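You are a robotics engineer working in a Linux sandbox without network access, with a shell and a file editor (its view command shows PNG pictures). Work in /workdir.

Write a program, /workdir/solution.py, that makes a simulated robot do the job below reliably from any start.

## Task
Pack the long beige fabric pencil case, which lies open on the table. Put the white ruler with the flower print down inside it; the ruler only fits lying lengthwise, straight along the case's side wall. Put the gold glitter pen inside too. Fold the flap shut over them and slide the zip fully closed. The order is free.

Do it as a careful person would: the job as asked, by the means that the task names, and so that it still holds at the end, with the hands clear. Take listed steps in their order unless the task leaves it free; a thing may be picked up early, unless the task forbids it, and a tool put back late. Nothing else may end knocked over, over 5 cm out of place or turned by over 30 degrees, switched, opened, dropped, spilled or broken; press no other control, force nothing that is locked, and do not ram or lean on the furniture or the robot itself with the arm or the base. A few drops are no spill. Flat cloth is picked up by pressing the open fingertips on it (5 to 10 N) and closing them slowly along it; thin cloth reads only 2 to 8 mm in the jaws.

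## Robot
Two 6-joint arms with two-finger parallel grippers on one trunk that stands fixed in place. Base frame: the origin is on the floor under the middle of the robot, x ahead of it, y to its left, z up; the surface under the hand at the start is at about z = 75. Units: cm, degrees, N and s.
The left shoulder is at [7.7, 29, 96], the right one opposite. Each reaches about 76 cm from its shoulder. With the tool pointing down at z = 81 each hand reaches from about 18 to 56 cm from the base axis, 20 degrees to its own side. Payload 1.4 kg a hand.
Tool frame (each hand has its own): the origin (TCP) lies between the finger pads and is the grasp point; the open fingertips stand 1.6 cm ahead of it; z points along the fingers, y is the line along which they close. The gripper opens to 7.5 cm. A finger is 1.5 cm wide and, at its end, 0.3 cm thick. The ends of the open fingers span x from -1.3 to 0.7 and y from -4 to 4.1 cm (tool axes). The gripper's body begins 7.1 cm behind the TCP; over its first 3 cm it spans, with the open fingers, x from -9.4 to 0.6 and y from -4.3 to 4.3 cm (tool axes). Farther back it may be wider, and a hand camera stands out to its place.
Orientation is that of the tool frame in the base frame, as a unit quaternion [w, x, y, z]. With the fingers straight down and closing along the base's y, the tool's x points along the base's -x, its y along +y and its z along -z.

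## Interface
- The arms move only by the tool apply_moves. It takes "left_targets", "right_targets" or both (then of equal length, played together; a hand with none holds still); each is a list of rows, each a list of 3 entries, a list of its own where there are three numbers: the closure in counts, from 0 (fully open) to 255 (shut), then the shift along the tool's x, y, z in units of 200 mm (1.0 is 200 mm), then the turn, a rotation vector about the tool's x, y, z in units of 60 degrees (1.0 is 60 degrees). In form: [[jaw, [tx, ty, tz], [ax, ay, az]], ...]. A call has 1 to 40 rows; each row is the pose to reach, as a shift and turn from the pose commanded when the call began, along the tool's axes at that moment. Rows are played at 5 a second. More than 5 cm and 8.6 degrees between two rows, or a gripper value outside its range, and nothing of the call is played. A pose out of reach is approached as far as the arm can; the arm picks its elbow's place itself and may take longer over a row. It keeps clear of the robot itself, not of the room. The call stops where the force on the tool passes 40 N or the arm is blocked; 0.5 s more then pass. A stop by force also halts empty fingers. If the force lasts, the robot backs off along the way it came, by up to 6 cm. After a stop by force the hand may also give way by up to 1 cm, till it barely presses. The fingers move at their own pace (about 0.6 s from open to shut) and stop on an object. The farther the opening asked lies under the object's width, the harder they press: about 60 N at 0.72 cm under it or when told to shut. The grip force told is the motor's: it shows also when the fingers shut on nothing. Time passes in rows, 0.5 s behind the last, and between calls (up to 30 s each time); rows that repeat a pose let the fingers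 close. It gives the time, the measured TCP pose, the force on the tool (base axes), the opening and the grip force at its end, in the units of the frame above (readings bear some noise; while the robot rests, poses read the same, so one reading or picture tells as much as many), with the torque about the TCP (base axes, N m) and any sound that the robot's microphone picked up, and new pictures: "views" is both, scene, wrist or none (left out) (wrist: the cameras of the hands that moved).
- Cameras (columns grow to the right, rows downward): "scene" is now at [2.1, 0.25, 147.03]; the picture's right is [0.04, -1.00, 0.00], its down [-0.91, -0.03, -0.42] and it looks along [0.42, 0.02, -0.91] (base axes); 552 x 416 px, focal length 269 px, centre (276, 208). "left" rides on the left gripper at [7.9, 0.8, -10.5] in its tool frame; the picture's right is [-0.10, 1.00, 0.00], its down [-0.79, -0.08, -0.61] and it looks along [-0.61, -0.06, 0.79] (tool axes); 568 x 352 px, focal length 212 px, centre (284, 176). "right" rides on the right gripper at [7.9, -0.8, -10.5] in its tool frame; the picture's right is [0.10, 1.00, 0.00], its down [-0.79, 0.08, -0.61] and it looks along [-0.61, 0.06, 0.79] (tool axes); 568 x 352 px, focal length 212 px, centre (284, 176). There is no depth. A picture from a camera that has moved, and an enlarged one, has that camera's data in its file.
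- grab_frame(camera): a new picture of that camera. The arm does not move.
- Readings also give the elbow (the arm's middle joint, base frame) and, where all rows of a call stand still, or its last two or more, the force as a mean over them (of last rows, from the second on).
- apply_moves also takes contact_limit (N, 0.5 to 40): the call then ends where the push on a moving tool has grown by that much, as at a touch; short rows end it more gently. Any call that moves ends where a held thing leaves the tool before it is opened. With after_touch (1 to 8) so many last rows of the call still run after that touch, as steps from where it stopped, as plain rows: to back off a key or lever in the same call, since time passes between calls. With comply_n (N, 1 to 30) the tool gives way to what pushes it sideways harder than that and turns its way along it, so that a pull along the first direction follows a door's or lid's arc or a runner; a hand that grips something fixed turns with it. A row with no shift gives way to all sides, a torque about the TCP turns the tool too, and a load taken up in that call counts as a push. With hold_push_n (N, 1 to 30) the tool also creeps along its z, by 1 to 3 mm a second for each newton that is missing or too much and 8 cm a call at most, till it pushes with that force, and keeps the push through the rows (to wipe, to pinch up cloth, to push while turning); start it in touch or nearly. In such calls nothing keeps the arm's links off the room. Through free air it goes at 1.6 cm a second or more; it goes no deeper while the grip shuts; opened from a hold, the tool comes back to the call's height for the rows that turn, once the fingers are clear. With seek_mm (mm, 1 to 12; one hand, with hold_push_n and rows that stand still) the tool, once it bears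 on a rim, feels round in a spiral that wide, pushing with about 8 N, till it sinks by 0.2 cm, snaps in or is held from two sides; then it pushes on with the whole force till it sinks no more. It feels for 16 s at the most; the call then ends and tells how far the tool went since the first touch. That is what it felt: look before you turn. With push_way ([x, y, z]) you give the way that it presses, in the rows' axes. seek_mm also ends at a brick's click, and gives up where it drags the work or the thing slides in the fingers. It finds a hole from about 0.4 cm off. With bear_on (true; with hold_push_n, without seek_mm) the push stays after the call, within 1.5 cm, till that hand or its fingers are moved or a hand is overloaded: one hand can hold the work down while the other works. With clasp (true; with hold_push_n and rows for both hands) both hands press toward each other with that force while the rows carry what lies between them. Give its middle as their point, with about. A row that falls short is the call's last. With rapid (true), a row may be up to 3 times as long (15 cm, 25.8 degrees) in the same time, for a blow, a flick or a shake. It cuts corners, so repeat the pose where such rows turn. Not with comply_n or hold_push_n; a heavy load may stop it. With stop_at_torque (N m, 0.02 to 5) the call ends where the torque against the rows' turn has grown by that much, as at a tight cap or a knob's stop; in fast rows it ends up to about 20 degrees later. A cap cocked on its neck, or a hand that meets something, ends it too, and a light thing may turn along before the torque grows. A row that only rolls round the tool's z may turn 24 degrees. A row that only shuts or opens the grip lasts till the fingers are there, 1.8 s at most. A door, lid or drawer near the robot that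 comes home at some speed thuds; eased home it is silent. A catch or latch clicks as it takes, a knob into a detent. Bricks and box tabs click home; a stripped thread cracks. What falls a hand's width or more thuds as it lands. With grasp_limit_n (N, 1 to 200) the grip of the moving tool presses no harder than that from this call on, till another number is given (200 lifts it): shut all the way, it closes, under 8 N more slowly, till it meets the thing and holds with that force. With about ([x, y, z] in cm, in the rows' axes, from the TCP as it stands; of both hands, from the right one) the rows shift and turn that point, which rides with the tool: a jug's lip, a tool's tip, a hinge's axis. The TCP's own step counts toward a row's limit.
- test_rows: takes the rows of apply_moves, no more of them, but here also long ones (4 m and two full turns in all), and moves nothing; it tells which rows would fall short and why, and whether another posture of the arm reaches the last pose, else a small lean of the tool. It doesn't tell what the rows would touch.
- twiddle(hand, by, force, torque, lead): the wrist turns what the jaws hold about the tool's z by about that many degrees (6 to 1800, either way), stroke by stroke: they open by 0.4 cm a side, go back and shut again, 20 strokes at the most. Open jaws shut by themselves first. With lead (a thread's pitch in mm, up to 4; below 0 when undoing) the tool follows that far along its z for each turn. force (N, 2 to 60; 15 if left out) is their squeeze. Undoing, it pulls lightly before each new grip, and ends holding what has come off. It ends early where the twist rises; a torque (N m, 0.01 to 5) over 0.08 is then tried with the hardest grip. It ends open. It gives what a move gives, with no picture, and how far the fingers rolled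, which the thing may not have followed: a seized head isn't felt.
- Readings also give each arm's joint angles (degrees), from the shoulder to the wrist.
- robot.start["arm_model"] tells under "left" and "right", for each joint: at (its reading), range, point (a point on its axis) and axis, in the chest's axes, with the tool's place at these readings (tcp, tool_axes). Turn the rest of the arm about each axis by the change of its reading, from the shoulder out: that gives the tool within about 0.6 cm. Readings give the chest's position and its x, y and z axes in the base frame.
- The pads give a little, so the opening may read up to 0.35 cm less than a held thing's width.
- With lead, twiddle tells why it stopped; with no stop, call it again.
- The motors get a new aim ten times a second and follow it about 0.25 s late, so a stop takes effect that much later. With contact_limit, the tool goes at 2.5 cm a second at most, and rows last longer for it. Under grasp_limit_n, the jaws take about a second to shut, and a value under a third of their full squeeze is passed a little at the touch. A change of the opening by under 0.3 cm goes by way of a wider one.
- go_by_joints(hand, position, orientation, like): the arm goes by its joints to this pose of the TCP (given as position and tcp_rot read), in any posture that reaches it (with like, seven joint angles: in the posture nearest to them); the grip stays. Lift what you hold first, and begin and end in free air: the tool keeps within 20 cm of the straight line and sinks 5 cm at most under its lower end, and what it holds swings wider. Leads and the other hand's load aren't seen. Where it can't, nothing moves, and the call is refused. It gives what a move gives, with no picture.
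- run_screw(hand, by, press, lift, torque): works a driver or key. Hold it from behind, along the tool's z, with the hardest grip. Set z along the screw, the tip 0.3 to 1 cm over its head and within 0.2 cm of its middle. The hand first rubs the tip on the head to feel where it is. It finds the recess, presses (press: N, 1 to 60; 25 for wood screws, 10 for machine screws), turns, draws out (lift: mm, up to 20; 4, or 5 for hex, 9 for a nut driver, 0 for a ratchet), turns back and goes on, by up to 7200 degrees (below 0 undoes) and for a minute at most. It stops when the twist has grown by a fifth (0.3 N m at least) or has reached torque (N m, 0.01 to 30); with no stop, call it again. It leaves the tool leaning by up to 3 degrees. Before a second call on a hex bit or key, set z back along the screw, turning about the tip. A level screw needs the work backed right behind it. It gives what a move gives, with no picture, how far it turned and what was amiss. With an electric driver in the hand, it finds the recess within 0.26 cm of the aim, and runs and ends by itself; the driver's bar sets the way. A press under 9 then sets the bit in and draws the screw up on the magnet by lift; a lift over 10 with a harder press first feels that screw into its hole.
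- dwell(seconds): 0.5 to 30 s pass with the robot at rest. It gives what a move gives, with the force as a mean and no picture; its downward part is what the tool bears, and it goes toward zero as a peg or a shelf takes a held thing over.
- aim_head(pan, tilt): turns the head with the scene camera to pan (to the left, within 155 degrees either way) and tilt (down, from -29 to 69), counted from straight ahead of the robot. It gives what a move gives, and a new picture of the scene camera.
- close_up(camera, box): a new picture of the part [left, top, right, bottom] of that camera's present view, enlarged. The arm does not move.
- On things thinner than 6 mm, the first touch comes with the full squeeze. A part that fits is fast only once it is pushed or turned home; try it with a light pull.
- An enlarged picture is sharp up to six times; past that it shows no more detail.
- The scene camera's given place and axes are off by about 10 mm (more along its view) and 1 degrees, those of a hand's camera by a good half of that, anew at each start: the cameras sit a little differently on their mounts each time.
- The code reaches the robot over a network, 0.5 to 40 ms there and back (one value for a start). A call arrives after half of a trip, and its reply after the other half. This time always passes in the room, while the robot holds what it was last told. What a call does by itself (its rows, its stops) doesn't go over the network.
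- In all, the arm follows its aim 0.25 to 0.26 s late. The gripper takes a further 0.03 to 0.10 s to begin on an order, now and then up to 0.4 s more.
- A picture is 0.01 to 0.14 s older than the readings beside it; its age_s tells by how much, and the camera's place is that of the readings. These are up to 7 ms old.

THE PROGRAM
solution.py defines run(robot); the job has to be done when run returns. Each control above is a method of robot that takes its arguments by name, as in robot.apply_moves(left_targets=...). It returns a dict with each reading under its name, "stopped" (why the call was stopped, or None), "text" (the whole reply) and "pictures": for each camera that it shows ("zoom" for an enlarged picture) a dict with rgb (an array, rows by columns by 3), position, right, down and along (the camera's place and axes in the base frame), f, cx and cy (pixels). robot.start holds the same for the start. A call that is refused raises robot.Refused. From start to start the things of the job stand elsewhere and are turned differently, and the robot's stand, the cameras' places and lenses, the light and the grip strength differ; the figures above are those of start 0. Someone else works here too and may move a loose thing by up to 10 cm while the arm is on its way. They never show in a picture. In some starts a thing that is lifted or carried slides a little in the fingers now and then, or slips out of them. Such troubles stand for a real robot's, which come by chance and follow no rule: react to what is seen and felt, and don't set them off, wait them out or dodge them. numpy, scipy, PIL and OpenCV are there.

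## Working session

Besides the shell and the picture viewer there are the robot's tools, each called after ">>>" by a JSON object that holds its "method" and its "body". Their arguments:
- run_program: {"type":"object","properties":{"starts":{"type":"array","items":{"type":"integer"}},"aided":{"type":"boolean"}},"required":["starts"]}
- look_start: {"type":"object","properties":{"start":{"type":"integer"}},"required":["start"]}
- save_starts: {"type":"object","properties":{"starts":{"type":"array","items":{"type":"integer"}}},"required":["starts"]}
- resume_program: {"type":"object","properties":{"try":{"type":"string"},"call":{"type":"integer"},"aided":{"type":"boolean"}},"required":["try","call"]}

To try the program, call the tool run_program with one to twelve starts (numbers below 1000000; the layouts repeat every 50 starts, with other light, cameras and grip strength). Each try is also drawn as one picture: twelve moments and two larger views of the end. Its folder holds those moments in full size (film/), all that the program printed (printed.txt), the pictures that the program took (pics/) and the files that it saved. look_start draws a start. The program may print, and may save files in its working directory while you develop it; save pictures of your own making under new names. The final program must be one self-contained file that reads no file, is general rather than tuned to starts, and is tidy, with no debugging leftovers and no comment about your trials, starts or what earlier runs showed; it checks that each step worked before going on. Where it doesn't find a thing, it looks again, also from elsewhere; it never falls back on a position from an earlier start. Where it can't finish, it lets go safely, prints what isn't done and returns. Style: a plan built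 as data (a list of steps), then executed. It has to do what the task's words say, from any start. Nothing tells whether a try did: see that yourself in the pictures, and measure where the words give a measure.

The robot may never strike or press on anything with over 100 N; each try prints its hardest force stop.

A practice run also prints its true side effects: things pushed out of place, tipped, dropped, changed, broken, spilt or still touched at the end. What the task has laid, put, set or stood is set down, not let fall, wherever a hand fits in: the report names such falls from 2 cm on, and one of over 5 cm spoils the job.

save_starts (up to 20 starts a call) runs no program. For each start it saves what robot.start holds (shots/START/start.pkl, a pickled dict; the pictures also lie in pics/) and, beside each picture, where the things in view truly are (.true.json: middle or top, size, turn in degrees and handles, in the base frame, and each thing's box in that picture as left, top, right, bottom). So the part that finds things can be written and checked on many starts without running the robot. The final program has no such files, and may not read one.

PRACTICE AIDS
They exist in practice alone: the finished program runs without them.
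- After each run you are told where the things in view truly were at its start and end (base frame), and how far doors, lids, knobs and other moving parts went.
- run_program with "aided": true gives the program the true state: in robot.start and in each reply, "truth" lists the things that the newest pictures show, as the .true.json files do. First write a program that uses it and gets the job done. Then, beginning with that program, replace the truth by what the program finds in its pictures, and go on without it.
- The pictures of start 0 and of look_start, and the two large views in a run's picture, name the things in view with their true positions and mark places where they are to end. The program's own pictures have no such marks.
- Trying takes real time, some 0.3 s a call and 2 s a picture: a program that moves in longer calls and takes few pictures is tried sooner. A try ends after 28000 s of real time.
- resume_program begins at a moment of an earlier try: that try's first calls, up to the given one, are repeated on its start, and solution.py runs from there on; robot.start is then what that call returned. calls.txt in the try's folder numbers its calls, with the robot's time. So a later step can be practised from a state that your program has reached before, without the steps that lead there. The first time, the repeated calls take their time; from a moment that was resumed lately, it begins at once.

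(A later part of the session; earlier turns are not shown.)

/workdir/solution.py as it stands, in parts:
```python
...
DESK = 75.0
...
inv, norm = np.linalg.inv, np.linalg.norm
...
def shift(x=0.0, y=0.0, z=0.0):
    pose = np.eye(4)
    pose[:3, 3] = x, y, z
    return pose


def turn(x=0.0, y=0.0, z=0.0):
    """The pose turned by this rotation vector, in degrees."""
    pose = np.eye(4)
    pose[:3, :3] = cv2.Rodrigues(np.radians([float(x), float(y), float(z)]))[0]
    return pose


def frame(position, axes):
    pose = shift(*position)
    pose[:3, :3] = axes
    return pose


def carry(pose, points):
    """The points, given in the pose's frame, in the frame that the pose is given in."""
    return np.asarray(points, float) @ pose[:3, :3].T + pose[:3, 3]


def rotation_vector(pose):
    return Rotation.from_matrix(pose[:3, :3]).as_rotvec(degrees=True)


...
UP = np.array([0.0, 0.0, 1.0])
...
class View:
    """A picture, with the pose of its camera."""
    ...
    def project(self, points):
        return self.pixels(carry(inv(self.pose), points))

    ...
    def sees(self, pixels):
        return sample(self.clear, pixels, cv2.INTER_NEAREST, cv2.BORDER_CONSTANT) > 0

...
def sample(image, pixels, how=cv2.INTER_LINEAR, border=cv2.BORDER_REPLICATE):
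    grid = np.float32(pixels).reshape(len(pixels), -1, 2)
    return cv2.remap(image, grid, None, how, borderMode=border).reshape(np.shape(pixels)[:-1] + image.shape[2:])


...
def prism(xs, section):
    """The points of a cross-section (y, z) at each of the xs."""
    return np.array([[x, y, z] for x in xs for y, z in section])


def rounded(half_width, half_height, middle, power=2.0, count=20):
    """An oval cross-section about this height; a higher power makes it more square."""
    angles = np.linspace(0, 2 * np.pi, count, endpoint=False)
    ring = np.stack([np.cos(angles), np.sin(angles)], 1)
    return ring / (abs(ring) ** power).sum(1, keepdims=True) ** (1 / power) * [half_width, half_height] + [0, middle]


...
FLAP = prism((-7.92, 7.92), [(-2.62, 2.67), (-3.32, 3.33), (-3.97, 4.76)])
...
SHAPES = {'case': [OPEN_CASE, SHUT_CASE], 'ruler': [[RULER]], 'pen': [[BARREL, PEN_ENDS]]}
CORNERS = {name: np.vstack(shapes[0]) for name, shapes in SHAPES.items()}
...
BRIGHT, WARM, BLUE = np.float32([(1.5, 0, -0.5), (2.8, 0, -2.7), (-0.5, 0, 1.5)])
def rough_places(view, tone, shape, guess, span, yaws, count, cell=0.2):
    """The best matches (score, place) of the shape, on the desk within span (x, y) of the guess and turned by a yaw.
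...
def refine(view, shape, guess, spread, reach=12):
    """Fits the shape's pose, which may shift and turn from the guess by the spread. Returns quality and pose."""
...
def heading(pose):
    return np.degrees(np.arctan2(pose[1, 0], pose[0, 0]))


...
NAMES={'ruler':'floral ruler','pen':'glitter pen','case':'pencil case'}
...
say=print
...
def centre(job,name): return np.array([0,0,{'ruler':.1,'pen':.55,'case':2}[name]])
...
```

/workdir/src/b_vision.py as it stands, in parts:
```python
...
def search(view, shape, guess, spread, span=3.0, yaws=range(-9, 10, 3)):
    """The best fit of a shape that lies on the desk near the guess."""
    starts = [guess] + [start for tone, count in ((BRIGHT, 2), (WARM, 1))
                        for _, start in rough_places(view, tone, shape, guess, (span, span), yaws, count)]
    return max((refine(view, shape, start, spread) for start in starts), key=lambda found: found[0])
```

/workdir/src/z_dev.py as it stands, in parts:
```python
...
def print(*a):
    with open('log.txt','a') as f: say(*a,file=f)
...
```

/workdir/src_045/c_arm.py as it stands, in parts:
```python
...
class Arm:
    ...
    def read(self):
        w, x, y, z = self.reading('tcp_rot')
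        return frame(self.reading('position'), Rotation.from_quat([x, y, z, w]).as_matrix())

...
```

>>> {"method": "run_program", "body": {"starts": [46,23,34,5,17,28], "aided": true}}

```text
start 46: the program ran to its end; ended at 418 s after 341 calls; force stops 0; side effects: none; picture: runs/048_start46/film.png
truly, at the start (base frame, cm): floral ruler middle [37.1, 18.6, 75.1], turned 124.0 degrees; pencil case top [43.7, 7.4, 75.3], turned -175.0 degrees; glitter pen middle [33.5, -10.8, 75.6], turned 99.0 degrees; pencil case flap middle [43.4, 10.6, 78.9], turned to 110.0 degrees (shut 0.0, open 110.0); key ring middle [32.6, 6.7, 76.9], turned to -0.2 degrees (shut -5.0, open 110.0); pencil case middle [43.7, 7.4, 77.0], turned -175.0 degrees; zebra bookmark middle [63.3, -17.1, 76.5], turned -90.0 degrees; bird bookmark middle [65.2, -11.5, 76.5], turned -90.0 degrees
truly, at the end (base frame, cm): floral ruler middle [45.9, 8.1, 79.4], turned 44.0 degrees; pencil case top [43.7, 7.5, 75.3], turned -175.0 degrees; glitter pen middle [40.3, 1.1, 75.6], turned 21.0 degrees; pencil case flap middle [43.5, 10.7, 78.9], turned to 110.0 degrees (shut 0.0, open 110.0); pencil case zip middle [51.3, 8.1, 79.5], slid to 16.0 (shut 0.0, open 16.0); rubber stamp middle [60.0, 44.0, 78.9], turned -90.0 degrees; stapler arm middle [60.5, 58.9, 79.1], turned to -0.0 degrees (shut 0.0, open 9.0); stapler middle [60.5, 59.0, 76.6], turned -84.0 degrees
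truly, parts that move: pencil case flap turns from 0 (shut) to 110 (open) degrees: 110 at the start, 110 to 110 on the way, 110 at the end; key ring turns from -5 (shut) to 110 (open) degrees: -0.2 at the start, -0.4 to -0.2 on the way, -0.4 at the end; stapler arm turns from 0 (shut) to 9 (open) degrees: -0 at the start, -0 to -0 on the way, -0 at the end; pencil case zip slides from 0 (shut) to 160 (open) mm: 160 at the start, 160 to 160 on the way, 160 at the end; pen button slides from 0 (shut) to 4 (open) mm: -0 at the start, -0 to -0 on the way, -0 at the end; letter scale tare button slides from 0 (shut) to 2 (open) mm: -0 at the start, -0 to -0 on the way, -0 at the end
[255] fetch: the ruler is out of reach
[295] fetch: the ruler is out of reach
[334] fetch: the ruler is out of reach
[374] fetch: the ruler is out of reach
[413] fetch: the ruler is out of reach
GAVE UP 3

start 23: the program ran to its end; ended at 624 s after 478 calls; force stops 0; side effects: none; picture: runs/048_start23/film.png
truly, at the start (base frame, cm): floral ruler middle [39.8, 26.4, 75.1], turned -94.0 degrees; pencil case top [46.5, 2.5, 75.3], turned -166.0 degrees; glitter pen middle [52.7, -18.0, 75.6], turned -105.0 degrees; pencil case flap middle [45.7, 5.6, 78.9], turned to 110.0 degrees (shut 0.0, open 110.0); key ring middle [35.7, 0.1, 76.9], turned to -0.2 degrees (shut -5.0, open 110.0); pencil case middle [46.5, 2.5, 77.0], turned -166.0 degrees; zebra bookmark middle [63.3, -17.1, 76.5], turned -90.0 degrees; bird bookmark middle [65.2, -11.5, 76.5], turned -90.0 degrees
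truly, at the end (base frame, cm): floral ruler middle [33.5, 4.6, 75.1], turned -30.0 degrees; pencil case top [46.4, 2.7, 75.3], turned -165.0 degrees; glitter pen middle [42.0, 1.7, 79.8], turned -81.0 degrees; pencil case flap middle [45.6, 5.8, 78.9], turned to 110.0 degrees (shut 0.0, open 110.0); pencil case zip middle [53.8, 4.6, 79.5], slid to 16.0 (shut 0.0, open 16.0); pencil case middle [46.4, 2.7, 77.0], turned -165.0 degrees; key ring middle [35.8, 0.2, 76.7], turned to -4.9 degrees (shut -5.0, open 110.0); pen button middle [40.8, 8.9, 80.9], slid to -0.0 (shut 0.0, open 0.4); bird bookmark middle [65.2, -11.5, 76.5], turned -90.0 degrees; zebra bookmark middle [63.3, -17.1, 76.5], turned -90.0 degrees; wrapped notebook middle [67.4, -15.1, 75.8], turned -90.0 degrees; wrapped craft mat middle [63.1, -28.9, 75.1], turned -91.0 degrees; pencil middle [69.2, -23.4, 75.4], turned -180.0 degrees; tape dispenser middle [71.0, 11.5, 78.6], turned -4.0 degrees; metal feather bookmark middle [74.6, -12.3, 76.6], turned -90.0 degrees; glue tape roller middle [69.8, -28.2, 75.7], turned -90.0 degrees
truly, parts that move: pencil case flap turns from 0 (shut) to 110 (open) degrees: 110 at the start, 110 to 110 on the way, 110 at the end; key ring turns from -5 (shut) to 110 (open) degrees: -0.2 at the start, -4.9 to -0.2 on the way, -4.9 at the end; stapler arm turns from 0 (shut) to 9 (open) degrees: -0 at the start, -0 to -0 on the way, -0 at the end; pencil case zip slides from 0 (shut) to 160 (open) mm: 160 at the start, 160 to 160 on the way, 160 at the end; pen button slides from 0 (shut) to 4 (open) mm: -0 at the start, -0 to -0 on the way, -0 at the end; letter scale tare button slides from 0 (shut) to 2 (open) mm: -0 at the start, -0 to -0 on the way, -0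 at the end
[105] fetch: the left arm stopped short: stopped in row 5 (left hand): the held thing left the tool; the commande
[188] fetch: the right arm stopped short: stopped in row 6 (right hand): the held thing left the tool; the comman
[239] fetch: the right arm stopped short: stopped in row 8 (right hand): the held thing left the tool; the comman
[389] fetch: the pen is not seen on the desk
[440] fetch: the pen has moved
[501] fetch: the pen has moved
[560] fetch: the pen is not where it was
[621] fetch: the pen has moved
GAVE UP 2

start 34: the program ran to its end; ended at 541 s after 407 calls; force stops 0; side effects: none; picture: runs/048_start34/film.png
truly, at the start (base frame, cm): floral ruler middle [35.4, 25.2, 75.1], turned 105.0 degrees; pencil case top [34.4, 4.5, 75.3], turned -151.0 degrees; glitter pen middle [40.7, -17.4, 75.6], turned -147.0 degrees; pencil case flap middle [32.9, 7.3, 78.9], turned to 110.0 degrees (shut 0.0, open 110.0); pencil case zip middle [41.0, 8.1, 79.5], slid to 16.0 (shut 0.0, open 16.0); key ring middle [24.5, -0.6, 76.9], turned to -0.2 degrees (shut -5.0, open 110.0); pencil case middle [34.4, 4.5, 77.0], turned -151.0 degrees; rubber stamp middle [55.0, 44.0, 78.9], turned -90.0 degrees; tape dispenser middle [66.0, 11.5, 78.6], turned -4.0 degrees; zebra bookmark middle [58.3, -17.2, 76.5], turned -90.0 degrees; bird bookmark middle [60.2, -11.6, 76.5], turned -90.0 degrees; letter scale tare button middle [62.9, 42.5, 76.9], slid to -0.0 (shut 0.0, open 0.2); wrapped notebook middle [62.4, -15.1, 75.8], turned -90.0 degrees
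truly, at the end (base frame, cm): floral ruler middle [32.8, 4.1, 77.5], turned 108.0 degrees; pencil case top [34.4, 4.5, 75.3], turned -151.0 degrees; glitter pen middle [41.9, 0.9, 77.6], turned -23.0 degrees; pencil case flap middle [32.8, 7.3, 78.9], turned to 110.0 degrees (shut 0.0, open 110.0); pencil case zip middle [41.0, 8.1, 79.5], slid to 16.0 (shut 0.0, open 16.0); rubber stamp middle [55.0, 44.0, 78.9], turned -90.0 degrees; stapler arm middle [55.5, 58.8, 79.1], turned to -0.0 degrees (shut 0.0, open 9.0); stapler middle [55.5, 59.0, 76.6], turned -84.0 degrees; clear sticky note pack middle [56.7, -58.0, 75.2], turned -90.0 degrees; bear sticky note pack middle [57.6, -38.0, 75.2], turned -90.0 degrees; cat index tab pack middle [59.6, -45.7, 75.2], turned -89.0 degrees
truly, parts that move: pencil case flap turns from 0 (shut) to 110 (open) degrees: 110 at the start, 110 to 110 on the way, 110 at the end; pencil case zip slides from 0 (shut) to 160 (open) mm: 160 at the start, 160 to 160 on the way, 160 at the end; key ring turns from -5 (shut) to 110 (open) degrees: -0.2 at the start, -0.4 to -0.2 on the way, -0.4 at the end; letter scale tare button slides from 0 (shut) to 2 (open) mm: -0 at the start, -0 to -0 on the way, -0 at the end; stapler arm turns from 0 (shut) to 9 (open) degrees: -0 at the start, -0 to -0 on the way, -0 at the end; pen button slides from 0 (shut) to 4 (open) mm: -0 at the start, -0 to -0 on the way, -0 at the end
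[155] fetch: the left arm stopped short: stopped in row 26 (left hand): the held thing left the tool; the command
[373] fetch: the pen is not seen on the desk
[414] fetch: the pen is not seen on the desk
[455] fetch: the pen is not seen on the desk
[496] fetch: the pen is not seen on the desk
[536] fetch: the pen is not seen on the desk
GAVE UP 2

start 5: the program ran to its end; ended at 397 s after 292 calls; force stops 0; side effects: none; picture: runs/048_start5/film.png
truly, at the start (base frame, cm): floral ruler middle [32.7, 14.5, 75.1], turned 145.0 degrees; pencil case top [46.3, -1.4, 75.3], turned 157.0 degrees; glitter pen middle [31.0, -15.2, 75.6], turned 76.0 degrees; pencil case flap middle [47.5, 1.5, 78.9], turned to 110.0 degrees (shut 0.0, open 110.0); key ring middle [36.2, 3.2, 76.9], turned to -0.2 degrees (shut -5.0, open 110.0); pencil case middle [46.3, -1.4, 77.0], turned 157.0 degrees
truly, at the end (base frame, cm): floral ruler middle [41.7, -0.8, 79.3], turned -60.0 degrees; pencil case top [46.3, -1.4, 75.3], turned 157.0 degrees; glitter pen middle [46.0, -0.4, 79.2], turned 147.0 degrees; pencil case flap middle [47.5, 1.5, 78.9], turned to 110.0 degrees (shut 0.0, open 110.0)
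truly, parts that move: pencil case flap turns from 0 (shut) to 110 (open) degrees: 110 at the start, 110 to 110 on the way, 110 at the end; key ring turns from -5 (shut) to 110 (open) degrees: -0.2 at the start, -5 to -0.2 on the way, -5 at the end; pencil case zip slides from 0 (shut) to 160 (open) mm: 160 at the start, 160 to 160 on the way, 160 at the end; pen button slides from 0 (shut) to 4 (open) mm: -0 at the start, -0 to -0 on the way, -0 at the end; stapler arm turns from 0 (shut) to 9 (open) degrees: -0 at the start, -0 to -0 on the way, -0 at the end
[188] fetch: the pen is not where it was
GAVE UP 5

start 17: the program ran to its end; ended at 584 s after 518 calls; force stops 0; side effects: none; picture: runs/048_start17/film.png
truly, at the start (base frame, cm): floral ruler middle [32.8, 8.1, 75.1], turned 29.0 degrees; pencil case top [48.3, -9.2, 75.3], turned 109.0 degrees; glitter pen middle [40.6, -27.8, 75.6], turned 87.0 degrees; pencil case flap middle [51.3, -8.2, 78.9], turned to 110.0 degrees (shut 0.0, open 110.0); key ring middle [45.1, 1.4, 76.9], turned to -0.2 degrees (shut -5.0, open 110.0); pencil case middle [48.3, -9.2, 77.0], turned 109.0 degrees; wrapped craft mat middle [63.1, -28.9, 75.1], turned -91.0 degrees; zebra bookmark middle [63.3, -17.2, 76.5], turned -90.0 degrees; bear sticky note pack middle [62.6, -38.0, 75.2], turned -90.0 degrees; bird bookmark middle [65.2, -11.6, 76.5], turned -90.0 degrees; wrapped notebook middle [67.4, -15.1, 75.8], turned -90.0 degrees
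truly, at the end (base frame, cm): floral ruler middle [55.7, -2.1, 75.1], turned -122.0 degrees; pencil case top [48.3, -9.2, 75.3], turned 109.0 degrees; glitter pen middle [39.8, -8.9, 75.6], turned 73.0 degrees; pencil case flap middle [51.4, -8.2, 78.9], turned to 110.0 degrees (shut 0.0, open 110.0); pencil case zip middle [50.7, -16.4, 79.5], slid to 16.0 (shut 0.0, open 16.0); pencil case middle [48.3, -9.2, 77.0], turned 109.0 degrees; key ring middle [45.1, 1.4, 76.9], turned to -0.3 degrees (shut -5.0, open 110.0); pen button middle [37.5, -15.9, 75.5], slid to -0.0 (shut 0.0, open 0.4); bird bookmark middle [65.2, -11.6, 76.5], turned -90.0 degrees; zebra bookmark middle [63.3, -17.2, 76.5], turned -90.0 degrees; wrapped notebook middle [67.4, -15.1, 75.8], turned -90.0 degrees; wrapped craft mat middle [63.1, -28.9, 75.1], turned -91.0 degrees; pencil middle [69.2, -23.4, 75.4], turned -180.0 degrees; metal feather bookmark middle [74.6, -12.4, 76.6], turned -90.0 degrees; heart corner bookmark middle [73.1, -18.6, 76.6], turned -90.0 degrees; tape dispenser middle [71.0, 11.5, 78.6], turned -4.0 degrees
truly, parts that move: pencil case flap turns from 0 (shut) to 110 (open) degrees: 110 at the start, 110 to 110 on the way, 110 at the end; key ring turns from -5 (shut) to 110 (open) degrees: -0.2 at the start, -0.3 to -0.2 on the way, -0.3 at the end; stapler arm turns from 0 (shut) to 9 (open) degrees: -0 at the start, -0 to -0 on the way, -0 at the end; pencil case zip slides from 0 (shut) to 160 (open) mm: 160 at the start, 160 to 160 on the way, 160 at the end; pen button slides from 0 (shut) to 4 (open) mm: -0 at the start, -0 to -0 on the way, -0 at the end
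[210] fetch: the pen is not where it was
[251] fetch: the ruler is not seen on the desk
[284] fetch: the ruler is not seen on the desk
[400] fetch: the ruler is out of reach
[454] fetch: the ruler is not where it was
[522] fetch: the fingers missed the ruler
[552] fetch: the ruler is not where it was
[581] fetch: the ruler is not where it was
GAVE UP 3

start 28: the program ran to its end; ended at 510 s after 396 calls; force stops 0; side effects: none; picture: runs/048_start28/film.png
truly, at the start (base frame, cm): floral ruler middle [47.6, 26.9, 75.1], turned 106.0 degrees; pencil case top [38.1, 3.2, 75.3], turned 172.0 degrees; glitter pen middle [31.6, -14.2, 75.6], turned -121.0 degrees; pencil case flap middle [38.5, 6.3, 78.9], turned to 110.0 degrees (shut 0.0, open 110.0); pencil case middle [38.1, 3.2, 77.0], turned 172.0 degrees; key ring middle [27.2, 5.1, 76.9], turned to -0.2 degrees (shut -5.0, open 110.0); zebra bookmark middle [58.3, -12.1, 76.5], turned -90.0 degrees; bird bookmark middle [60.2, -6.5, 76.5], turned -90.0 degrees; rubber stamp middle [55.0, 49.0, 78.9], turned -90.0 degrees; wrapped craft mat middle [58.1, -23.9, 75.1], turned -91.0 degrees; wrapped notebook middle [62.4, -10.1, 75.8], turned -90.0 degrees; stapler arm middle [55.5, 63.9, 79.1], turned to -0.0 degrees (shut 0.0, open 9.0); pencil middle [64.2, -18.4, 75.4], turned -180.0 degrees; stapler middle [55.5, 64.0, 76.6], turned -84.0 degrees; bear sticky note pack middle [57.6, -33.0, 75.2], turned -90.0 degrees; glue tape roller middle [64.8, -23.2, 75.7], turned -90.0 degrees
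truly, at the end (base frame, cm): floral ruler middle [37.6, 2.4, 79.1], turned -110.0 degrees; pencil case top [38.1, 3.2, 75.3], turned 172.0 degrees; pencil case flap middle [38.5, 6.3, 78.9], turned to 110.0 degrees (shut 0.0, open 110.0); rubber stamp middle [55.0, 49.0, 78.9], turned -90.0 degrees; clear sticky note pack middle [56.7, -53.0, 75.2], turned -90.0 degrees
truly, parts that move: pencil case flap turns from 0 (shut) to 110 (open) degrees: 110 at the start, 110 to 110 on the way, 110 at the end; key ring turns from -5 (shut) to 110 (open) degrees: -0.2 at the start, -0.5 to -0.2 on the way, -0.5 at the end; stapler arm turns from 0 (shut) to 9 (open) degrees: -0 at the start, -0 to -0 on the way, -0 at the end; letter scale tare button slides from 0 (shut) to 2 (open) mm: -0 at the start, -0 to -0 on the way, -0 at the end; pencil case zip slides from 0 (shut) to 160 (open) mm: 160 at the start, 160 to 160 on the way, 160 at the end; pen button slides from 0 (shut) to 4 (open) mm: -0 at the start, -0 to -0 on the way, -0 at the end
[188] fetch: the right arm stopped short: stopped in row 7 (right hand): the held thing left the tool; the comman
[426] fetch: the right arm stopped short: stopped in row 5 (right hand): the held thing left the tool; the comman
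[479] fetch: the ruler is out of reach
[483] fetch: the ruler is out of reach
[492] fetch: the ruler is out of reach
[501] fetch: the ruler is out of reach
GAVE UP 4
```

```bash
cd /workdir && cat > lgd.py <<'E'
import sys,re
for d in sys.argv[1:]:
    print('==',d); last=None
    for l in open(d+'/log.txt'):
        l=re.sub(r'\s+',' ',l); l=re.sub(r'\[ ','[',l); l=re.sub(r' \]',']',l)
        if re.search(r'prop |DROP|GAVE|(ruler|pen) at',l):
            if ' at [' in l:
                l=re.sub(r' at \[.*?\]','',l)
                if 'tilt 0' in l and 'z[0. ' in l or l==last: continue
                last=l
            print(l[:110])
E
python lgd.py runs/048_*
```

```text
== runs/048_start17
DROP 0 ruler 
 prop ruler l rating 1.53 z 1.0 tilt 5 err [7.79 -8.79 -1.45] true tilt 0 
DROP 1 ruler 
 prop ruler l rating 1.53 z 5.5 tilt 6 err [3.09 -12.31 -6.57] true tilt 0 
 prop ruler l rating 1.51 z 0.4 tilt 12 err [8.64 -7.87 1.93] true tilt 0 
 prop ruler l rating 1.51 z 0.3 tilt 12 err [8.3 -7.53 2.06] true tilt 0 
 prop ruler l rating 1.50 z 0.1 tilt 6 err [3.21 -8.11 0.75] true tilt 0 
 prop ruler r rating 1.57 z 5.5 tilt 11 err [3.11 -11.91 -7.94] true tilt 0 
DROP 2 pen 
 pen in case [3.05 7.94 0.6] z[-0.2 1.4] yaw -36 tilt 45 
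 prop ruler l rating 1.55 z 1.9 tilt 14 err [2.72 -9.94 -4.53] true tilt 0 
 prop pen l rating 1.67 z 1.9 tilt 16 err [0.08 -1.73 -1.95] true tilt 45 
 prop ruler l rating 1.50 z 5.4 tilt 8 err [3.19 -11.99 -6.7] true tilt 0 
 prop pen l rating 1.68 z 1.9 tilt 17 err [0.04 -1.69 -1.89] true tilt 45 
 prop ruler l rating 1.50 z 0.3 tilt 7 err [3.3 -8.19 0.77] true tilt 0 
 prop pen l rating 1.67 z 1.9 tilt 17 err [0.02 -1.6 -1.91] true tilt 45 
 prop pen l rating 1.68 z 1.9 tilt 17 err [0.07 -1.72 -1.93] true tilt 45 
 prop pen l rating 1.67 z -0.7 tilt 2 err [0.97 -0.33 0.67] true tilt 45 
GAVE UP 
== runs/048_start23
DROP 0 ruler 
 prop ruler l rating 1.61 z -0.4 tilt 3 err [-0.84 0.45 0.33] true tilt 0 
 prop ruler l rating 1.64 z 0.0 tilt 1 err [-0.65 0.93 -0.07] true tilt 0 
 prop ruler l rating 1.60 z -0.2 tilt 2 err [-0.53 0.2 0.15] true tilt 0 
DROP 1 ruler 
 prop ruler l rating 1.69 z -0.0 tilt 1 err [-0.38 0.82 0.02] true tilt 0 
DROP 2 pen 
 pen in case [4.58 -0.3 4.8] z[3. 6.5] yaw 84 tilt 135 
 prop ruler l rating 1.68 z 0.0 tilt 0 err [-0.44 0.9 -0.02] true tilt 0 
 prop pen l rating 1.53 z 0.0 tilt 4 err [1.69 2.47 4.05] true tilt 135 
 prop ruler l rating 1.68 z -0.1 tilt 1 err [-0.46 0.84 0.08] true tilt 0 
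 prop pen l rating 1.57 z 3.4 tilt 8 err [0.11 1.16 0.76] true tilt 135 
 pen in case [4.51 -0.17 4.8] z[3. 6.5] yaw 84 tilt 135 
 prop ruler l rating 1.68 z -0.1 tilt 0 err [-0.37 0.84 0.06] true tilt 0 
 prop pen l rating 1.54 z 3.4 tilt 8 err [0.08 1.2 0.83] true tilt 135 
 prop ruler l rating 1.69 z 0.0 tilt 1 err [-0.48 0.87 -0.05] true tilt 0 
 prop pen l rating 1.52 z 3.3 tilt 8 err [0.14 1.22 0.91] true tilt 135 
 prop ruler l rating 1.69 z 0.0 tilt 0 err [-0.43 0.85 -0.01] true tilt 0 
 prop pen l rating 1.56 z 3.4 tilt 7 err [0.04 1.26 0.82] true tilt 135 
GAVE UP 
== runs/048_start28
DROP 0 ruler 
 ruler in case [0.2 6.49 2.5] z[0. 5.1] yaw 53 tilt 19 
 prop ruler l rating 1.59 z 1.6 tilt 13 err [0.13 0.53 0.66] true tilt 19 
DROP 1 ruler 
 prop ruler l rating 1.62 z -0.2 tilt 1 err [-0.08 -0.36 0.17] true tilt 0 
DROP 2 pen 
 pen in case [0.89 0.83 0.8] z[0. 1.6] yaw -5 tilt 135 
 prop ruler l rating 1.61 z -0.2 tilt 1 err [-0.12 -0.36 0.22] true tilt 0 
 prop pen l rating 1.58 z 4.1 tilt 11 err [-0.54 -0.58 -3.79] true tilt 135 
DROP 3 ruler 
 prop ruler l rating 1.69 z -0.2 tilt 1 err [-0.09 -0.42 0.22] true tilt 0 
 prop pen l rating 1.54 z 5.1 tilt 2 err [0.58 -0.55 -4.9] true tilt 135 
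 ruler in case [0.38 0.86 4.1] z[4. 4.2] yaw -12 tilt 0 
 pen in case [0.89 0.83 0.8] z[0. 1.6] yaw -5 tilt 135 
 prop pen l rating 1.33 z 3.6 tilt 10 
 prop pen r rating 1.35 z 3.5 tilt 10 
 ruler in case [0.38 0.86 4.1] z[4. 4.2] yaw -12 tilt 0 
GAVE UP 
== runs/048_start34
DROP 0 ruler 
 prop ruler l rating 1.65 z -0.2 tilt 2 err [0.4 -0.6 0.19] true tilt 0 
 ruler in case [-4.65 0.06 4.6] z[4. 5.2] yaw -21 tilt 20 
 prop ruler l rating 1.63 z 1.1 tilt 2 err [-0.43 0.01 3.39] true tilt 20 
DROP 1 ruler 
 ruler in case [1.59 -0.43 2.5] z[0.3 4.8] yaw -11 tilt 20 
 prop ruler l rating 1.19 z 6.3 tilt 20 err [0.66 -2.09 -4.15] true tilt 20 
 prop ruler r rating 1.20 z -0.3 tilt 5 err [-0.75 -1.46 2.77] true tilt 20 
DROP 2 pen 
 pen in case [-4.81 6.78 2.6] z[-0.3 5.5] yaw -52 tilt 128 
 prop pen l rating 1.39 z 4.0 tilt 11 err [4. -6.11 -0.91] true tilt 128 
 prop pen r rating 1.40 z 1.9 tilt 16 err [-1.11 0.58 0.5] true tilt 128 
 prop pen l rating 1.40 z 6.2 tilt 3 err [6.78 -7.22 -3.94] true tilt 128 
 prop pen r rating 1.34 z 6.6 tilt 2 err [7.56 -6.14 -4.39] true tilt 128 
 prop pen l rating 1.38 z 5.9 tilt 3 err [6.91 -7.09 -3.53] true tilt 128 
 prop pen r rating 1.35 z 6.6 tilt 3 err [7.59 -6.16 -4.36] true tilt 128 
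 prop pen l rating 1.38 z 0.9 tilt 3 err [2.29 -5.19 1.43] true tilt 128 
 prop pen r rating 1.38 z 2.0 tilt 15 err [-1.37 0.51 0.44] true tilt 128 
 prop pen l rating 1.39 z 5.6 tilt 3 err [6.88 -6.94 -3.18] true tilt 128 
 prop pen r rating 1.35 z 2.0 tilt 17 err [-1.59 0.64 0.51] true tilt 128 
GAVE UP 
== runs/048_start46
DROP 0 ruler 
 prop ruler l rating 1.66 z -0.1 tilt 1 err [1.05 -0.57 0.12] true tilt 0 
DROP 1 ruler 
 ruler in case [-2.24 -0.41 4.4] z[3.3 5.6] yaw -51 tilt 8 
 prop ruler l rating 1.71 z 2.5 tilt 4 err [-0.61 0.02 1.84] true tilt 8 
DROP 2 pen 
 prop pen l rating 1.64 z 2.4 tilt 12 err [2.46 -1.05 -1.86] true tilt 0 
 prop ruler l rating 1.69 z 2.4 tilt 4 err [-0.63 -0.03 1.86] true tilt 8 
 prop pen l rating 1.56 z 1.9 tilt 15 err [2.55 -0.92 -1.23] true tilt 0 
 prop ruler l rating 1.70 z 2.5 tilt 4 err [-0.6 -0.1 1.83] true tilt 8 
 prop pen l rating 1.61 z 2.0 tilt 14 err [2.44 -0.97 -1.32] true tilt 0 
 prop ruler l rating 1.70 z 2.5 tilt 4 err [-0.61 0.01 1.81] true tilt 8 
 prop pen l rating 1.61 z -0.8 tilt 3 err [1.17 -0.56 0.93] true tilt 0 
 prop ruler l rating 1.71 z 2.5 tilt 4 err [-0.66 0.11 1.86] true tilt 8 
 prop pen l rating 1.61 z 2.2 tilt 13 err [2.43 -1.05 -1.58] true tilt 0 
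 prop ruler l rating 1.71 z 2.4 tilt 4 err [-0.63 0. 1.93] true tilt 8 
GAVE UP 
== runs/048_start5
DROP 0 ruler 
 prop ruler l rating 1.67 z -0.4 tilt 0 err [1.89 -0.75 0.36] true tilt 0 
DROP 1 ruler 
 prop ruler l rating 1.66 z -0.1 tilt 1 err [-1.75 0.04 0.14] true tilt 0 
 prop ruler l rating 1.66 z -0.1 tilt 0 err [-1.71 -0.04 0.12] true tilt 0 
DROP 2 pen 
 pen in case [0.71 -0.13 4.6] z[3.6 5.6] yaw -21 tilt 49 
 prop pen l rating 1.48 z 4.7 tilt 2 err [-2.1 2.67 -0.62] true tilt 49 
 prop pen r rating 1.32 z 2.0 tilt 18 err [-1.39 0.26 1.73] true tilt 49 
 prop ruler l rating 1.65 z -0.1 tilt 1 err [-1.75 0.03 0.12] true tilt 0 
DROP 3 ruler 
 prop ruler l rating 1.67 z -0.3 tilt 0 err [-1.44 -1.04 0.29] true tilt 0 
DROP 4 ruler 
 ruler in case [4.47 1.25 4.3] z[2.3 6.3] yaw 53 tilt 15 
 prop ruler l rating 1.71 z 3.6 tilt 14 err [1.35 -0.74 0.56] true tilt 15 
GAVE UP 
```

```bash
cd /workdir && cp solution.py exp48.py && cat > t60.py <<'E'
import pickle,time,glob,sys
from exp48 import *
from multiprocessing import Pool
SKIN=np.vstack([prism(np.linspace(-9.2,9.2,47),rounded(2.39,2.05,2.02,3.6,40)),prism(np.linspace(-7.9,7.9,40),FLAP[:3,1:])])
def resting(case,name,pose):
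    flat=shift(*pose[:2,3],DESK)@turn(z=heading(pose)); size=CORNERS[name].max(0)
    under=carry(inv(flat)@case,SKIN)
    under=np.vstack([under[(abs(under[:,:2])<size[:2]).all(1)],prism((-size[0],size[0]),[(-size[1],0),(size[1],0)])])
    slopes=np.mgrid[-0.6:0.61:0.03,-0.3:0.31:0.1].reshape(2,-1).T*[1,name=='ruler']
    heights=(under[:,2]-slopes@under[:,:2].T).max(1)+0.2*norm(slopes,axis=1)
    k=heights.argmin(); tilt,roll=np.degrees(np.arctan(slopes[k]))
    return flat@shift(z=heights[k])@turn(y=-tilt)@turn(x=roll)
def cands(view,name,near,case):
    eye,shape,fits=view.pose[:3,3],SHAPES[name][0],[]
    lifted=[body+2.5*UP for body in shape]
    for ti,tone in enumerate((BRIGHT,BLUE,WARM)):
        for score,flat in rough_places(view,tone,lifted,shift(*near[:2,3],DESK),(13,13),range(0,180,4),3):
            ray=flat[:3,3]+2.5*UP-eye
            for h in (0,1.5,2.5,3.5,4.5):
                guess=resting(case,name,frame(eye+ray*(DESK+h-eye[2])/ray[2],flat[:3,:3]))
                if abs(guess[2,3]-DESK-h)>0.9: continue
                q,pose=refine(view,shape,guess,[1.5,1,0.25,4,2,4])
                r=resting(case,name,pose); ends=[(-8,0,0),(8,0,0)]
                off=abs(carry(r,ends)-carry(pose,ends))[:,2].max()
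                inner=carry(pose,prism(np.linspace(-7,7,15),[(-1.25,0.2),(1.25,0.2)] if name=='ruler' else [(0,1)]))
                px=view.project(inner); col=sample(view.soft,px)[view.sees(px)]
                fits.append(dict(q=q,score=score,off=off,pose=pose,h=h,tone=ti,col=np.median(col,0) if len(col) else np.zeros(3),seen=view.sees(px).mean()))
    return fits
def load():
    out=[]
    for d in sorted(glob.glob('runs/048_*')+glob.glob('runs/049_*')+glob.glob('runs/05[0-9]_*')):
        try: L=pickle.load(open(d+'/log.pkl','rb'))
        except Exception: continue
        K={}; seen=set()
        for i,e in enumerate(L):
            K.update(e.get('truth') or {})
            if e['kind']=='prop' and NAMES[e['name']] in e['truth'] and 'pencil case' in K:
                t=e['truth'][NAMES[e['name']]]; key=(e['side'],e['name'],tuple(np.round(t['centre'],0)),tuple(np.round(e['cam'][:3,3]/3)))
                if key in seen: continue
                seen.add(key); c=K['pencil case']; e['C']=shift(*c['centre'])@turn(z=c['yaw'])@shift(z=-2); e['t']=t; e['id']=f'{d[5:8]}/{d[14:]}/{i}'; out.append(e)
    return out
def mkview(e):
    v=View(dict(rgb=e['rgb'],f=e['f'],cx=284,cy=176,right=e['cam'][:3,0],down=e['cam'][:3,1],along=e['cam'][:3,2],position=e['cam'][:3,3])); v.clear=e['clear']; return v
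def work(e): return cands(mkview(e),e['name'],e['near'],e['case'])
def err(e,pose):
    d=inv(e['C'])@e['case']; C=e['C'] if abs(rotation_vector(d)[2])<90 else e['C']@turn(z=180)
    return carry(inv(e['case'])@pose,centre(None,e['name']))-carry(inv(C),e['t']['centre'])
if __name__=='__main__':
    D=load()
    with Pool(8) as p: R=p.map(work,D)
    pickle.dump(R,open('t60.pkl','wb'))
    for e,F in zip(D,R):
        F.sort(key=lambda f:-(f['q']+f['score']-0.1*f['off']))
        good=[f for f in F if norm(err(e,f['pose']))<1.3]; bad=[f for f in F if norm(err(e,f['pose']))>=1.3]
        s=lambda f:f"q{f['q']:.2f} s{f['score']:.2f} off{f['off']:.1f} t{f['tone']} e{err(e,f['pose']).round(1)}"
        say(e['id'],e['name'][0],e['side'][0],f"z{e['t']['centre'][2]-75:.1f}",'OK ' if good and good[0] is F[0] else 'BAD',s(good[0]) if good else '-','|',s(bad[0]) if bad else '-')
E
OMP_NUM_THREADS=1 python t60.py | sed 's/  */ /g'
```

```text
048/17/2 r l z0.1 BAD q0.82 s0.58 off0.1 t1 e[ 0.3 0.3 -0. ] | q0.88 s0.67 off0.4 t0 e[-6.7 9.8 3.7]
048/17/5 r l z0.1 BAD - | q0.86 s0.70 off0.0 t0 e[-5.1 11.7 3.8]
048/17/11 r r z0.1 BAD - | q0.89 s0.68 off0.1 t0 e[-3.5 11.7 3.9]
048/17/15 p l z0.6 OK q0.98 s0.70 off0.2 t0 e[-1. 0.7 -0.2] | q0.83 s0.64 off0.1 t1 e[ -5.1 -12.6 -0.1]
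048/23/4 r l z0.1 OK q0.97 s0.67 off0.4 t0 e[ 0.3 -0.2 -0.1] | q0.88 s0.65 off0.3 t0 e[ 3.4 -4.4 4.2]
048/23/7 r l z0.1 OK q1.00 s0.68 off0.2 t0 e[ 0.2 0.1 -0. ] | q0.87 s0.61 off0.3 t2 e[ 1.8 -4.8 4.1]
048/23/10 r l z0.1 BAD q1.00 s0.63 off3.1 t0 e[ 0.7 -0.5 -0.1] | q0.86 s0.65 off0.0 t2 e[ 1.7 -5.8 4.1]
048/23/13 r l z0.1 OK q1.00 s0.71 off0.1 t1 e[ 0.2 -0.3 -0. ] | q0.73 s0.58 off0.0 t1 e[2.4 1.8 0. ]
048/23/16 r l z0.1 OK q1.00 s0.71 off0.0 t1 e[ 0.1 -0.2 -0. ] | q0.76 s0.55 off0.0 t0 e[1.7 1.3 0. ]
048/23/17 p l z4.8 BAD q0.81 s0.63 off0.3 t2 e[ 0.1 -0.7 0. ] | q0.73 s0.71 off0.0 t2 e[-0. -1.7 0.2]
048/28/2 r l z2.5 OK q0.94 s0.65 off0.1 t1 e[-0.1 0.4 -0.2] | q0.75 s0.53 off0.2 t1 e[-2.5 -2.3 0.6]
048/28/9 r l z0.1 OK q1.00 s0.65 off0.1 t1 e[-0.2 0.3 -0. ] | q0.71 s0.54 off0.3 t0 e[-0.8 -4.9 4.2]
048/28/13 p l z0.8 BAD - | q0.87 s0.66 off0.1 t1 e[-0.8 0.6 3.9]
048/28/16 r l z0.1 OK q1.00 s0.70 off0.1 t1 e[-0.1 0.4 -0.1] | q0.85 s0.58 off0.1 t0 e[-2.1 0.8 -0. ]
048/34/2 r l z0.1 OK q1.00 s0.68 off0.3 t0 e[ 0. 0.4 -0.1] | q0.86 s0.41 off0.2 t2 e[5.1 9.7 4.1]
048/34/5 r l z4.6 OK q0.94 s0.68 off0.3 t1 e[ 0.1 0.4 -0.3] | q0.67 s0.56 off0.2 t0 e[ 5.9 0.8 -0.5]
048/34/10 r l z2.5 BAD - | q0.87 s0.39 off0.7 t0 e[-2. -1.3 2.1]
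048/34/11 r r z2.5 BAD - | q0.76 s0.41 off0.1 t1 e[-2.2 0.8 1.7]
048/34/14 p l z2.6 BAD - | q0.91 s0.64 off0.2 t2 e[ 5.3 -9.7 1.4]
048/34/15 p r z2.6 OK q0.84 s0.55 off0.2 t2 e[ 0.6 -0.8 0.5] | q0.83 s0.55 off0.3 t2 e[ 0.7 -1.1 0.4]
048/34/23 p r z2.6 BAD q0.84 s0.52 off0.4 t2 e[ 0.5 -0.7 0.5] | q0.80 s0.58 off0.3 t2 e[ 0.7 -1.1 0.5]
048/46/2 r l z0.1 OK q1.00 s0.67 off0.2 t1 e[-0.1 0.1 -0.1] | q0.87 s0.60 off0.2 t2 e[-7.3 -3.5 3.9]
048/46/5 r l z4.4 OK q1.00 s0.67 off0.1 t0 e[-0.2 0.4 -0.1] | q0.72 s0.51 off0.1 t1 e[ 1.8 -2.1 0.3]
048/46/8 p l z0.6 OK q0.95 s0.70 off0.0 t0 e[ 0.2 0.4 -0.1] | q0.69 s0.54 off0.1 t1 e[-0.3 -4.4 4. ]
048/5/2 r l z0.1 OK q1.00 s0.69 off0.2 t0 e[-0.2 0.1 -0.1] | q0.84 s0.32 off0.2 t2 e[-10.8 5.1 4.4]
048/5/5 r l z0.1 OK q1.00 s0.68 off0.2 t1 e[-0.4 0.2 -0.1] | q0.89 s0.52 off0.3 t2 e[-2.5 -5.9 3.9]
048/5/11 p l z4.6 BAD - | q0.83 s0.58 off0.1 t0 e[-1.3 0.5 0. ]
048/5/12 p r z4.6 OK q0.73 s0.64 off0.0 t2 e[-0.8 0.1 0. ] | q0.73 s0.57 off0.0 t0 e[-2. 0.4 0. ]
048/5/16 r l z0.1 OK q1.00 s0.68 off0.1 t1 e[-0.4 0.3 -0.1] | q0.78 s0.51 off0.3 t2 e[-4.3 -5. 3.9]
048/5/19 r l z4.3 OK q1.00 s0.71 off0.4 t1 e[-0.6 -0. -0.3] | q0.76 s0.57 off0.1 t1 e[-2. -1.7 0.1]
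```

```bash
cd /workdir && python - <<'E'
import glob,re,collections
n=0; c=collections.Counter(); 
for d in sorted(glob.glob('runs/0[2-4]*')):
    k=int(d[5:8])
    if k<28 or k>46: continue
    try: s=open(d+'/printed.txt').read()
    except: continue
    try: l=open(d+'/log.txt').read()
    except: l=''
    n+=1
    tr=[x for x in (s+l).split('\n') if x.startswith('Trying')]
    for name in ('ruler','pen'):
        m=sum(1 for x in tr if f'put the {name}' in x and ('left the tool' in x or 'slipped' in x))
        c[name+' slips']+=m; c[name+' tries with slips']+=m>0
    for x in set(re.findall(r'(?:ruler|pen) at \[.*',l)):
        m=re.search(r'(\w+) at .* in case \[(.*?)\] z\[(.*?)\] yaw (\S+) tilt (\S+)',x); z=[float(v) for v in m[3].split()]; p=[float(v) for v in m[2].split()]
        if z[0]<4.6 and p[2]>(0.3 if m[1]=='ruler' else 0.8) and abs(p[0])<19 and abs(p[1])<13 and p[2]<5.5: print(d[5:],m[1],p,z,m[4],m[5])
    if 'taken to be inside' in s+l: print(d,'inside')
print(n,c)
E
```

```text
032_start201 pen [0.22, -0.67, 1.1] [0.5, 1.7] -1 0
035_start237 ruler [0.11, -1.48, 2.6] [0.3, 4.9] -18 109
runs/036_start244 inside
036_start245 pen [-3.0, 0.19, 5.1] [4.0, 6.1] -1 4
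036_start246 pen [3.3, -0.09, 2.6] [0.1, 5.2] -4 154
runs/036_start246 inside
036_start247 pen [0.07, 0.07, 1.0] [0.5, 1.6] -10 90
runs/036_start247 inside
runs/036_start248 inside
036_start249 pen [1.95, -1.33, 2.5] [0.5, 4.6] -1 12
043_start536 ruler [0.06, -1.2, 3.0] [1.2, 4.8] -10 101
043_start620 ruler [-0.21, 7.72, 2.4] [0.0, 4.8] 62 17
133 Counter({'ruler slips': 25, 'ruler tries with slips': 21, 'pen slips': 13, 'pen tries with slips': 11})
```

```bash
cd /workdir && tail -32 runs/048_start28/log.txt | cut -c1-150; python - <<'E'
import cv2,glob,numpy as np
fs=sorted(glob.glob('runs/048_start28/*prop*'))[-1:]+sorted(glob.glob('runs/048_start17/*prop*'))[:1]+[f for f in sorted(glob.glob('runs/048_start34/*prop*')) if '/v10' in f or '/v15' in f]
cv2.imwrite('m.png',np.vstack([np.hstack([cv2.imread(f)[:240] for f in fs[i:i+2]]) for i in (0,2)]))
E
```

```text
survey pen [1.22 1.02 1.01 1.11 0.84 0.52]
survey ruler [1.31 1.3  1.33]
survey ruler [1.31 1.3  1.33 1.53 1.5  1.47]
survey pen [1.31 1.24 1.  ]
survey pen [1.31 1.24 1.   1.26 0.81 0.8 ]
survey pen [1.27 0.91 1.05]
survey pen [1.27 0.91 1.05 1.26 0.85 0.8 ]
  prop pen l rating 1.33 z 3.6 tilt 10 
  prop pen r rating 1.35 z 3.5 tilt 10 
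The pen fell at the opening of the case and is not seen outside it: it is taken to be inside.
relay ruler -inf left [0, 0, -10]
Trying to fetch: the ruler is out of reach
    ruler at [37.6  2.4 79.1] in case [0.38 0.86 4.1 ] z[4.  4.2] yaw -12 tilt 0
survey case [1.6  1.4  1.35]
survey ruler [1.12 1.06 1.04]
survey ruler [1.12 1.06 1.04 1.21 1.5  1.45]
relay ruler -inf left [0, 0, -10]
Trying to fetch: the ruler is out of reach
    ruler at [37.6  2.4 79.1] in case [0.38 0.86 4.1 ] z[4.  4.2] yaw -12 tilt 0
survey case [1.6  1.41 1.35]
survey ruler [1.12 1.05 1.04]
survey ruler [1.12 1.05 1.04 1.22 1.5  1.45]
relay ruler -inf left [0, 0, -10]
Trying to fetch: the ruler is out of reach
    ruler at [37.6  2.4 79.1] in case [0.38 0.86 4.1 ] z[4.  4.2] yaw -12 tilt 0
survey case [1.6  1.41 1.34]
survey ruler [1.11 1.05 1.04]
survey ruler [1.11 1.05 1.04 1.23 1.5  1.45]
relay ruler -inf left [0, 0, -10]
Trying to fetch: the ruler is out of reach
    ruler at [37.6  2.4 79.1] in case [0.38 0.86 4.1 ] z[4.  4.2] yaw -12 tilt 0
GAVE UP
```

View /workdir/m.png

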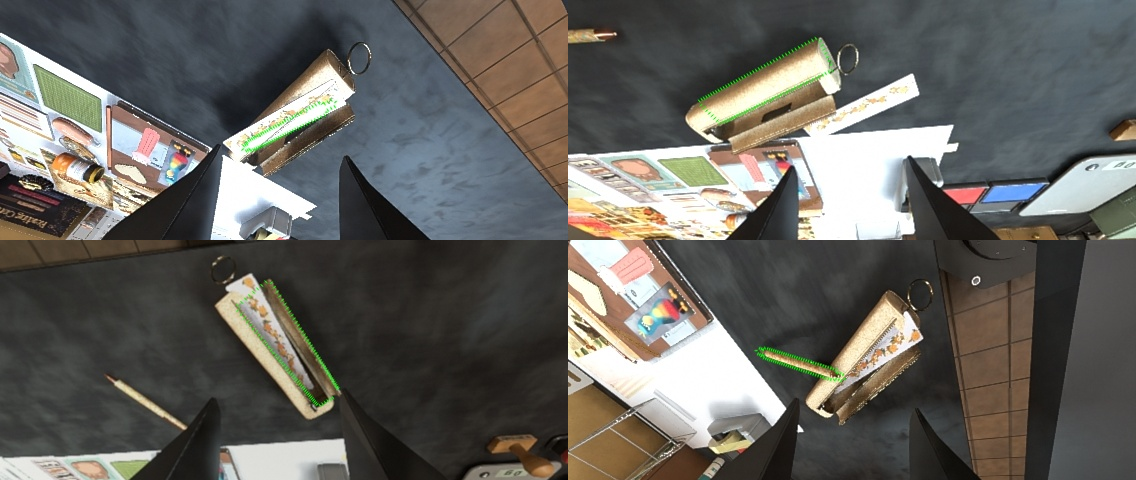

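```bash
cd /workdir && cat > t61.py <<'E'
from t60 import *
D=load(); R=pickle.load(open('t60.pkl','rb'))
g=[];b=[]
for e,F in zip(D,R):
    if e['name']!='ruler': continue
    for f in F:
        if f['q']>0.78: (g if norm(err(e,f['pose']))<1.3 else b).append((f['q'],f['col'][2]/max(f['col'][0],1),f['score'],f['seen'],f['tone'],norm(err(e,f['pose']))))
    G=[f for f in F if norm(err(e,f['pose']))<1.3]
    say(e['id'],[round(max([f['q'] for f in G if f['tone']==t],default=0),2) for t in range(3)],end='; ')
g=np.array(g);b=np.array(b)
say('\ngood B/R',np.percentile(g[:,1],[0,5,50,100]),'seen',g[:,3].min())
say(np.unique(b[b[:,1]>0.8].round(2),axis=0)); say(np.percentile(b[:,1],[0,50,90,100]))
E
python t61.py
```

```text
048/17/2 [0, 0.82, 0]; 048/17/5 [0, 0, 0]; 048/17/11 [0, 0, 0]; 048/23/4 [0.97, 0.97, 0]; 048/23/7 [1.0, 1.0, 0]; 048/23/10 [1.0, 1.0, 0]; 048/23/13 [1.0, 1.0, 0]; 048/23/16 [1.0, 1.0, 0]; 048/28/2 [0.94, 0.94, 0]; 048/28/9 [1.0, 1.0, 0]; 048/28/16 [1.0, 1.0, 0]; 048/34/2 [1.0, 1.0, 1.0]; 048/34/5 [0.93, 0.94, 0]; 048/34/10 [0, 0, 0]; 048/34/11 [0, 0, 0]; 048/46/2 [1.0, 1.0, 0]; 048/46/5 [1.0, 1.0, 0]; 048/5/2 [1.0, 1.0, 0]; 048/5/5 [1.0, 1.0, 0]; 048/5/16 [1.0, 1.0, 0]; 048/5/19 [1.0, 1.0, 0]; 
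good B/R [0.95 0.95 1.   1.12] seen 1.0
[[0.81 0.99 0.59 1.   1.   2.32]
 [0.82 0.99 0.59 1.   1.   2.38]
 [0.85 1.06 0.58 1.   0.   2.23]
 [0.85 1.06 0.58 1.   1.   2.23]]
[0.54 0.69 0.75 1.06]
```

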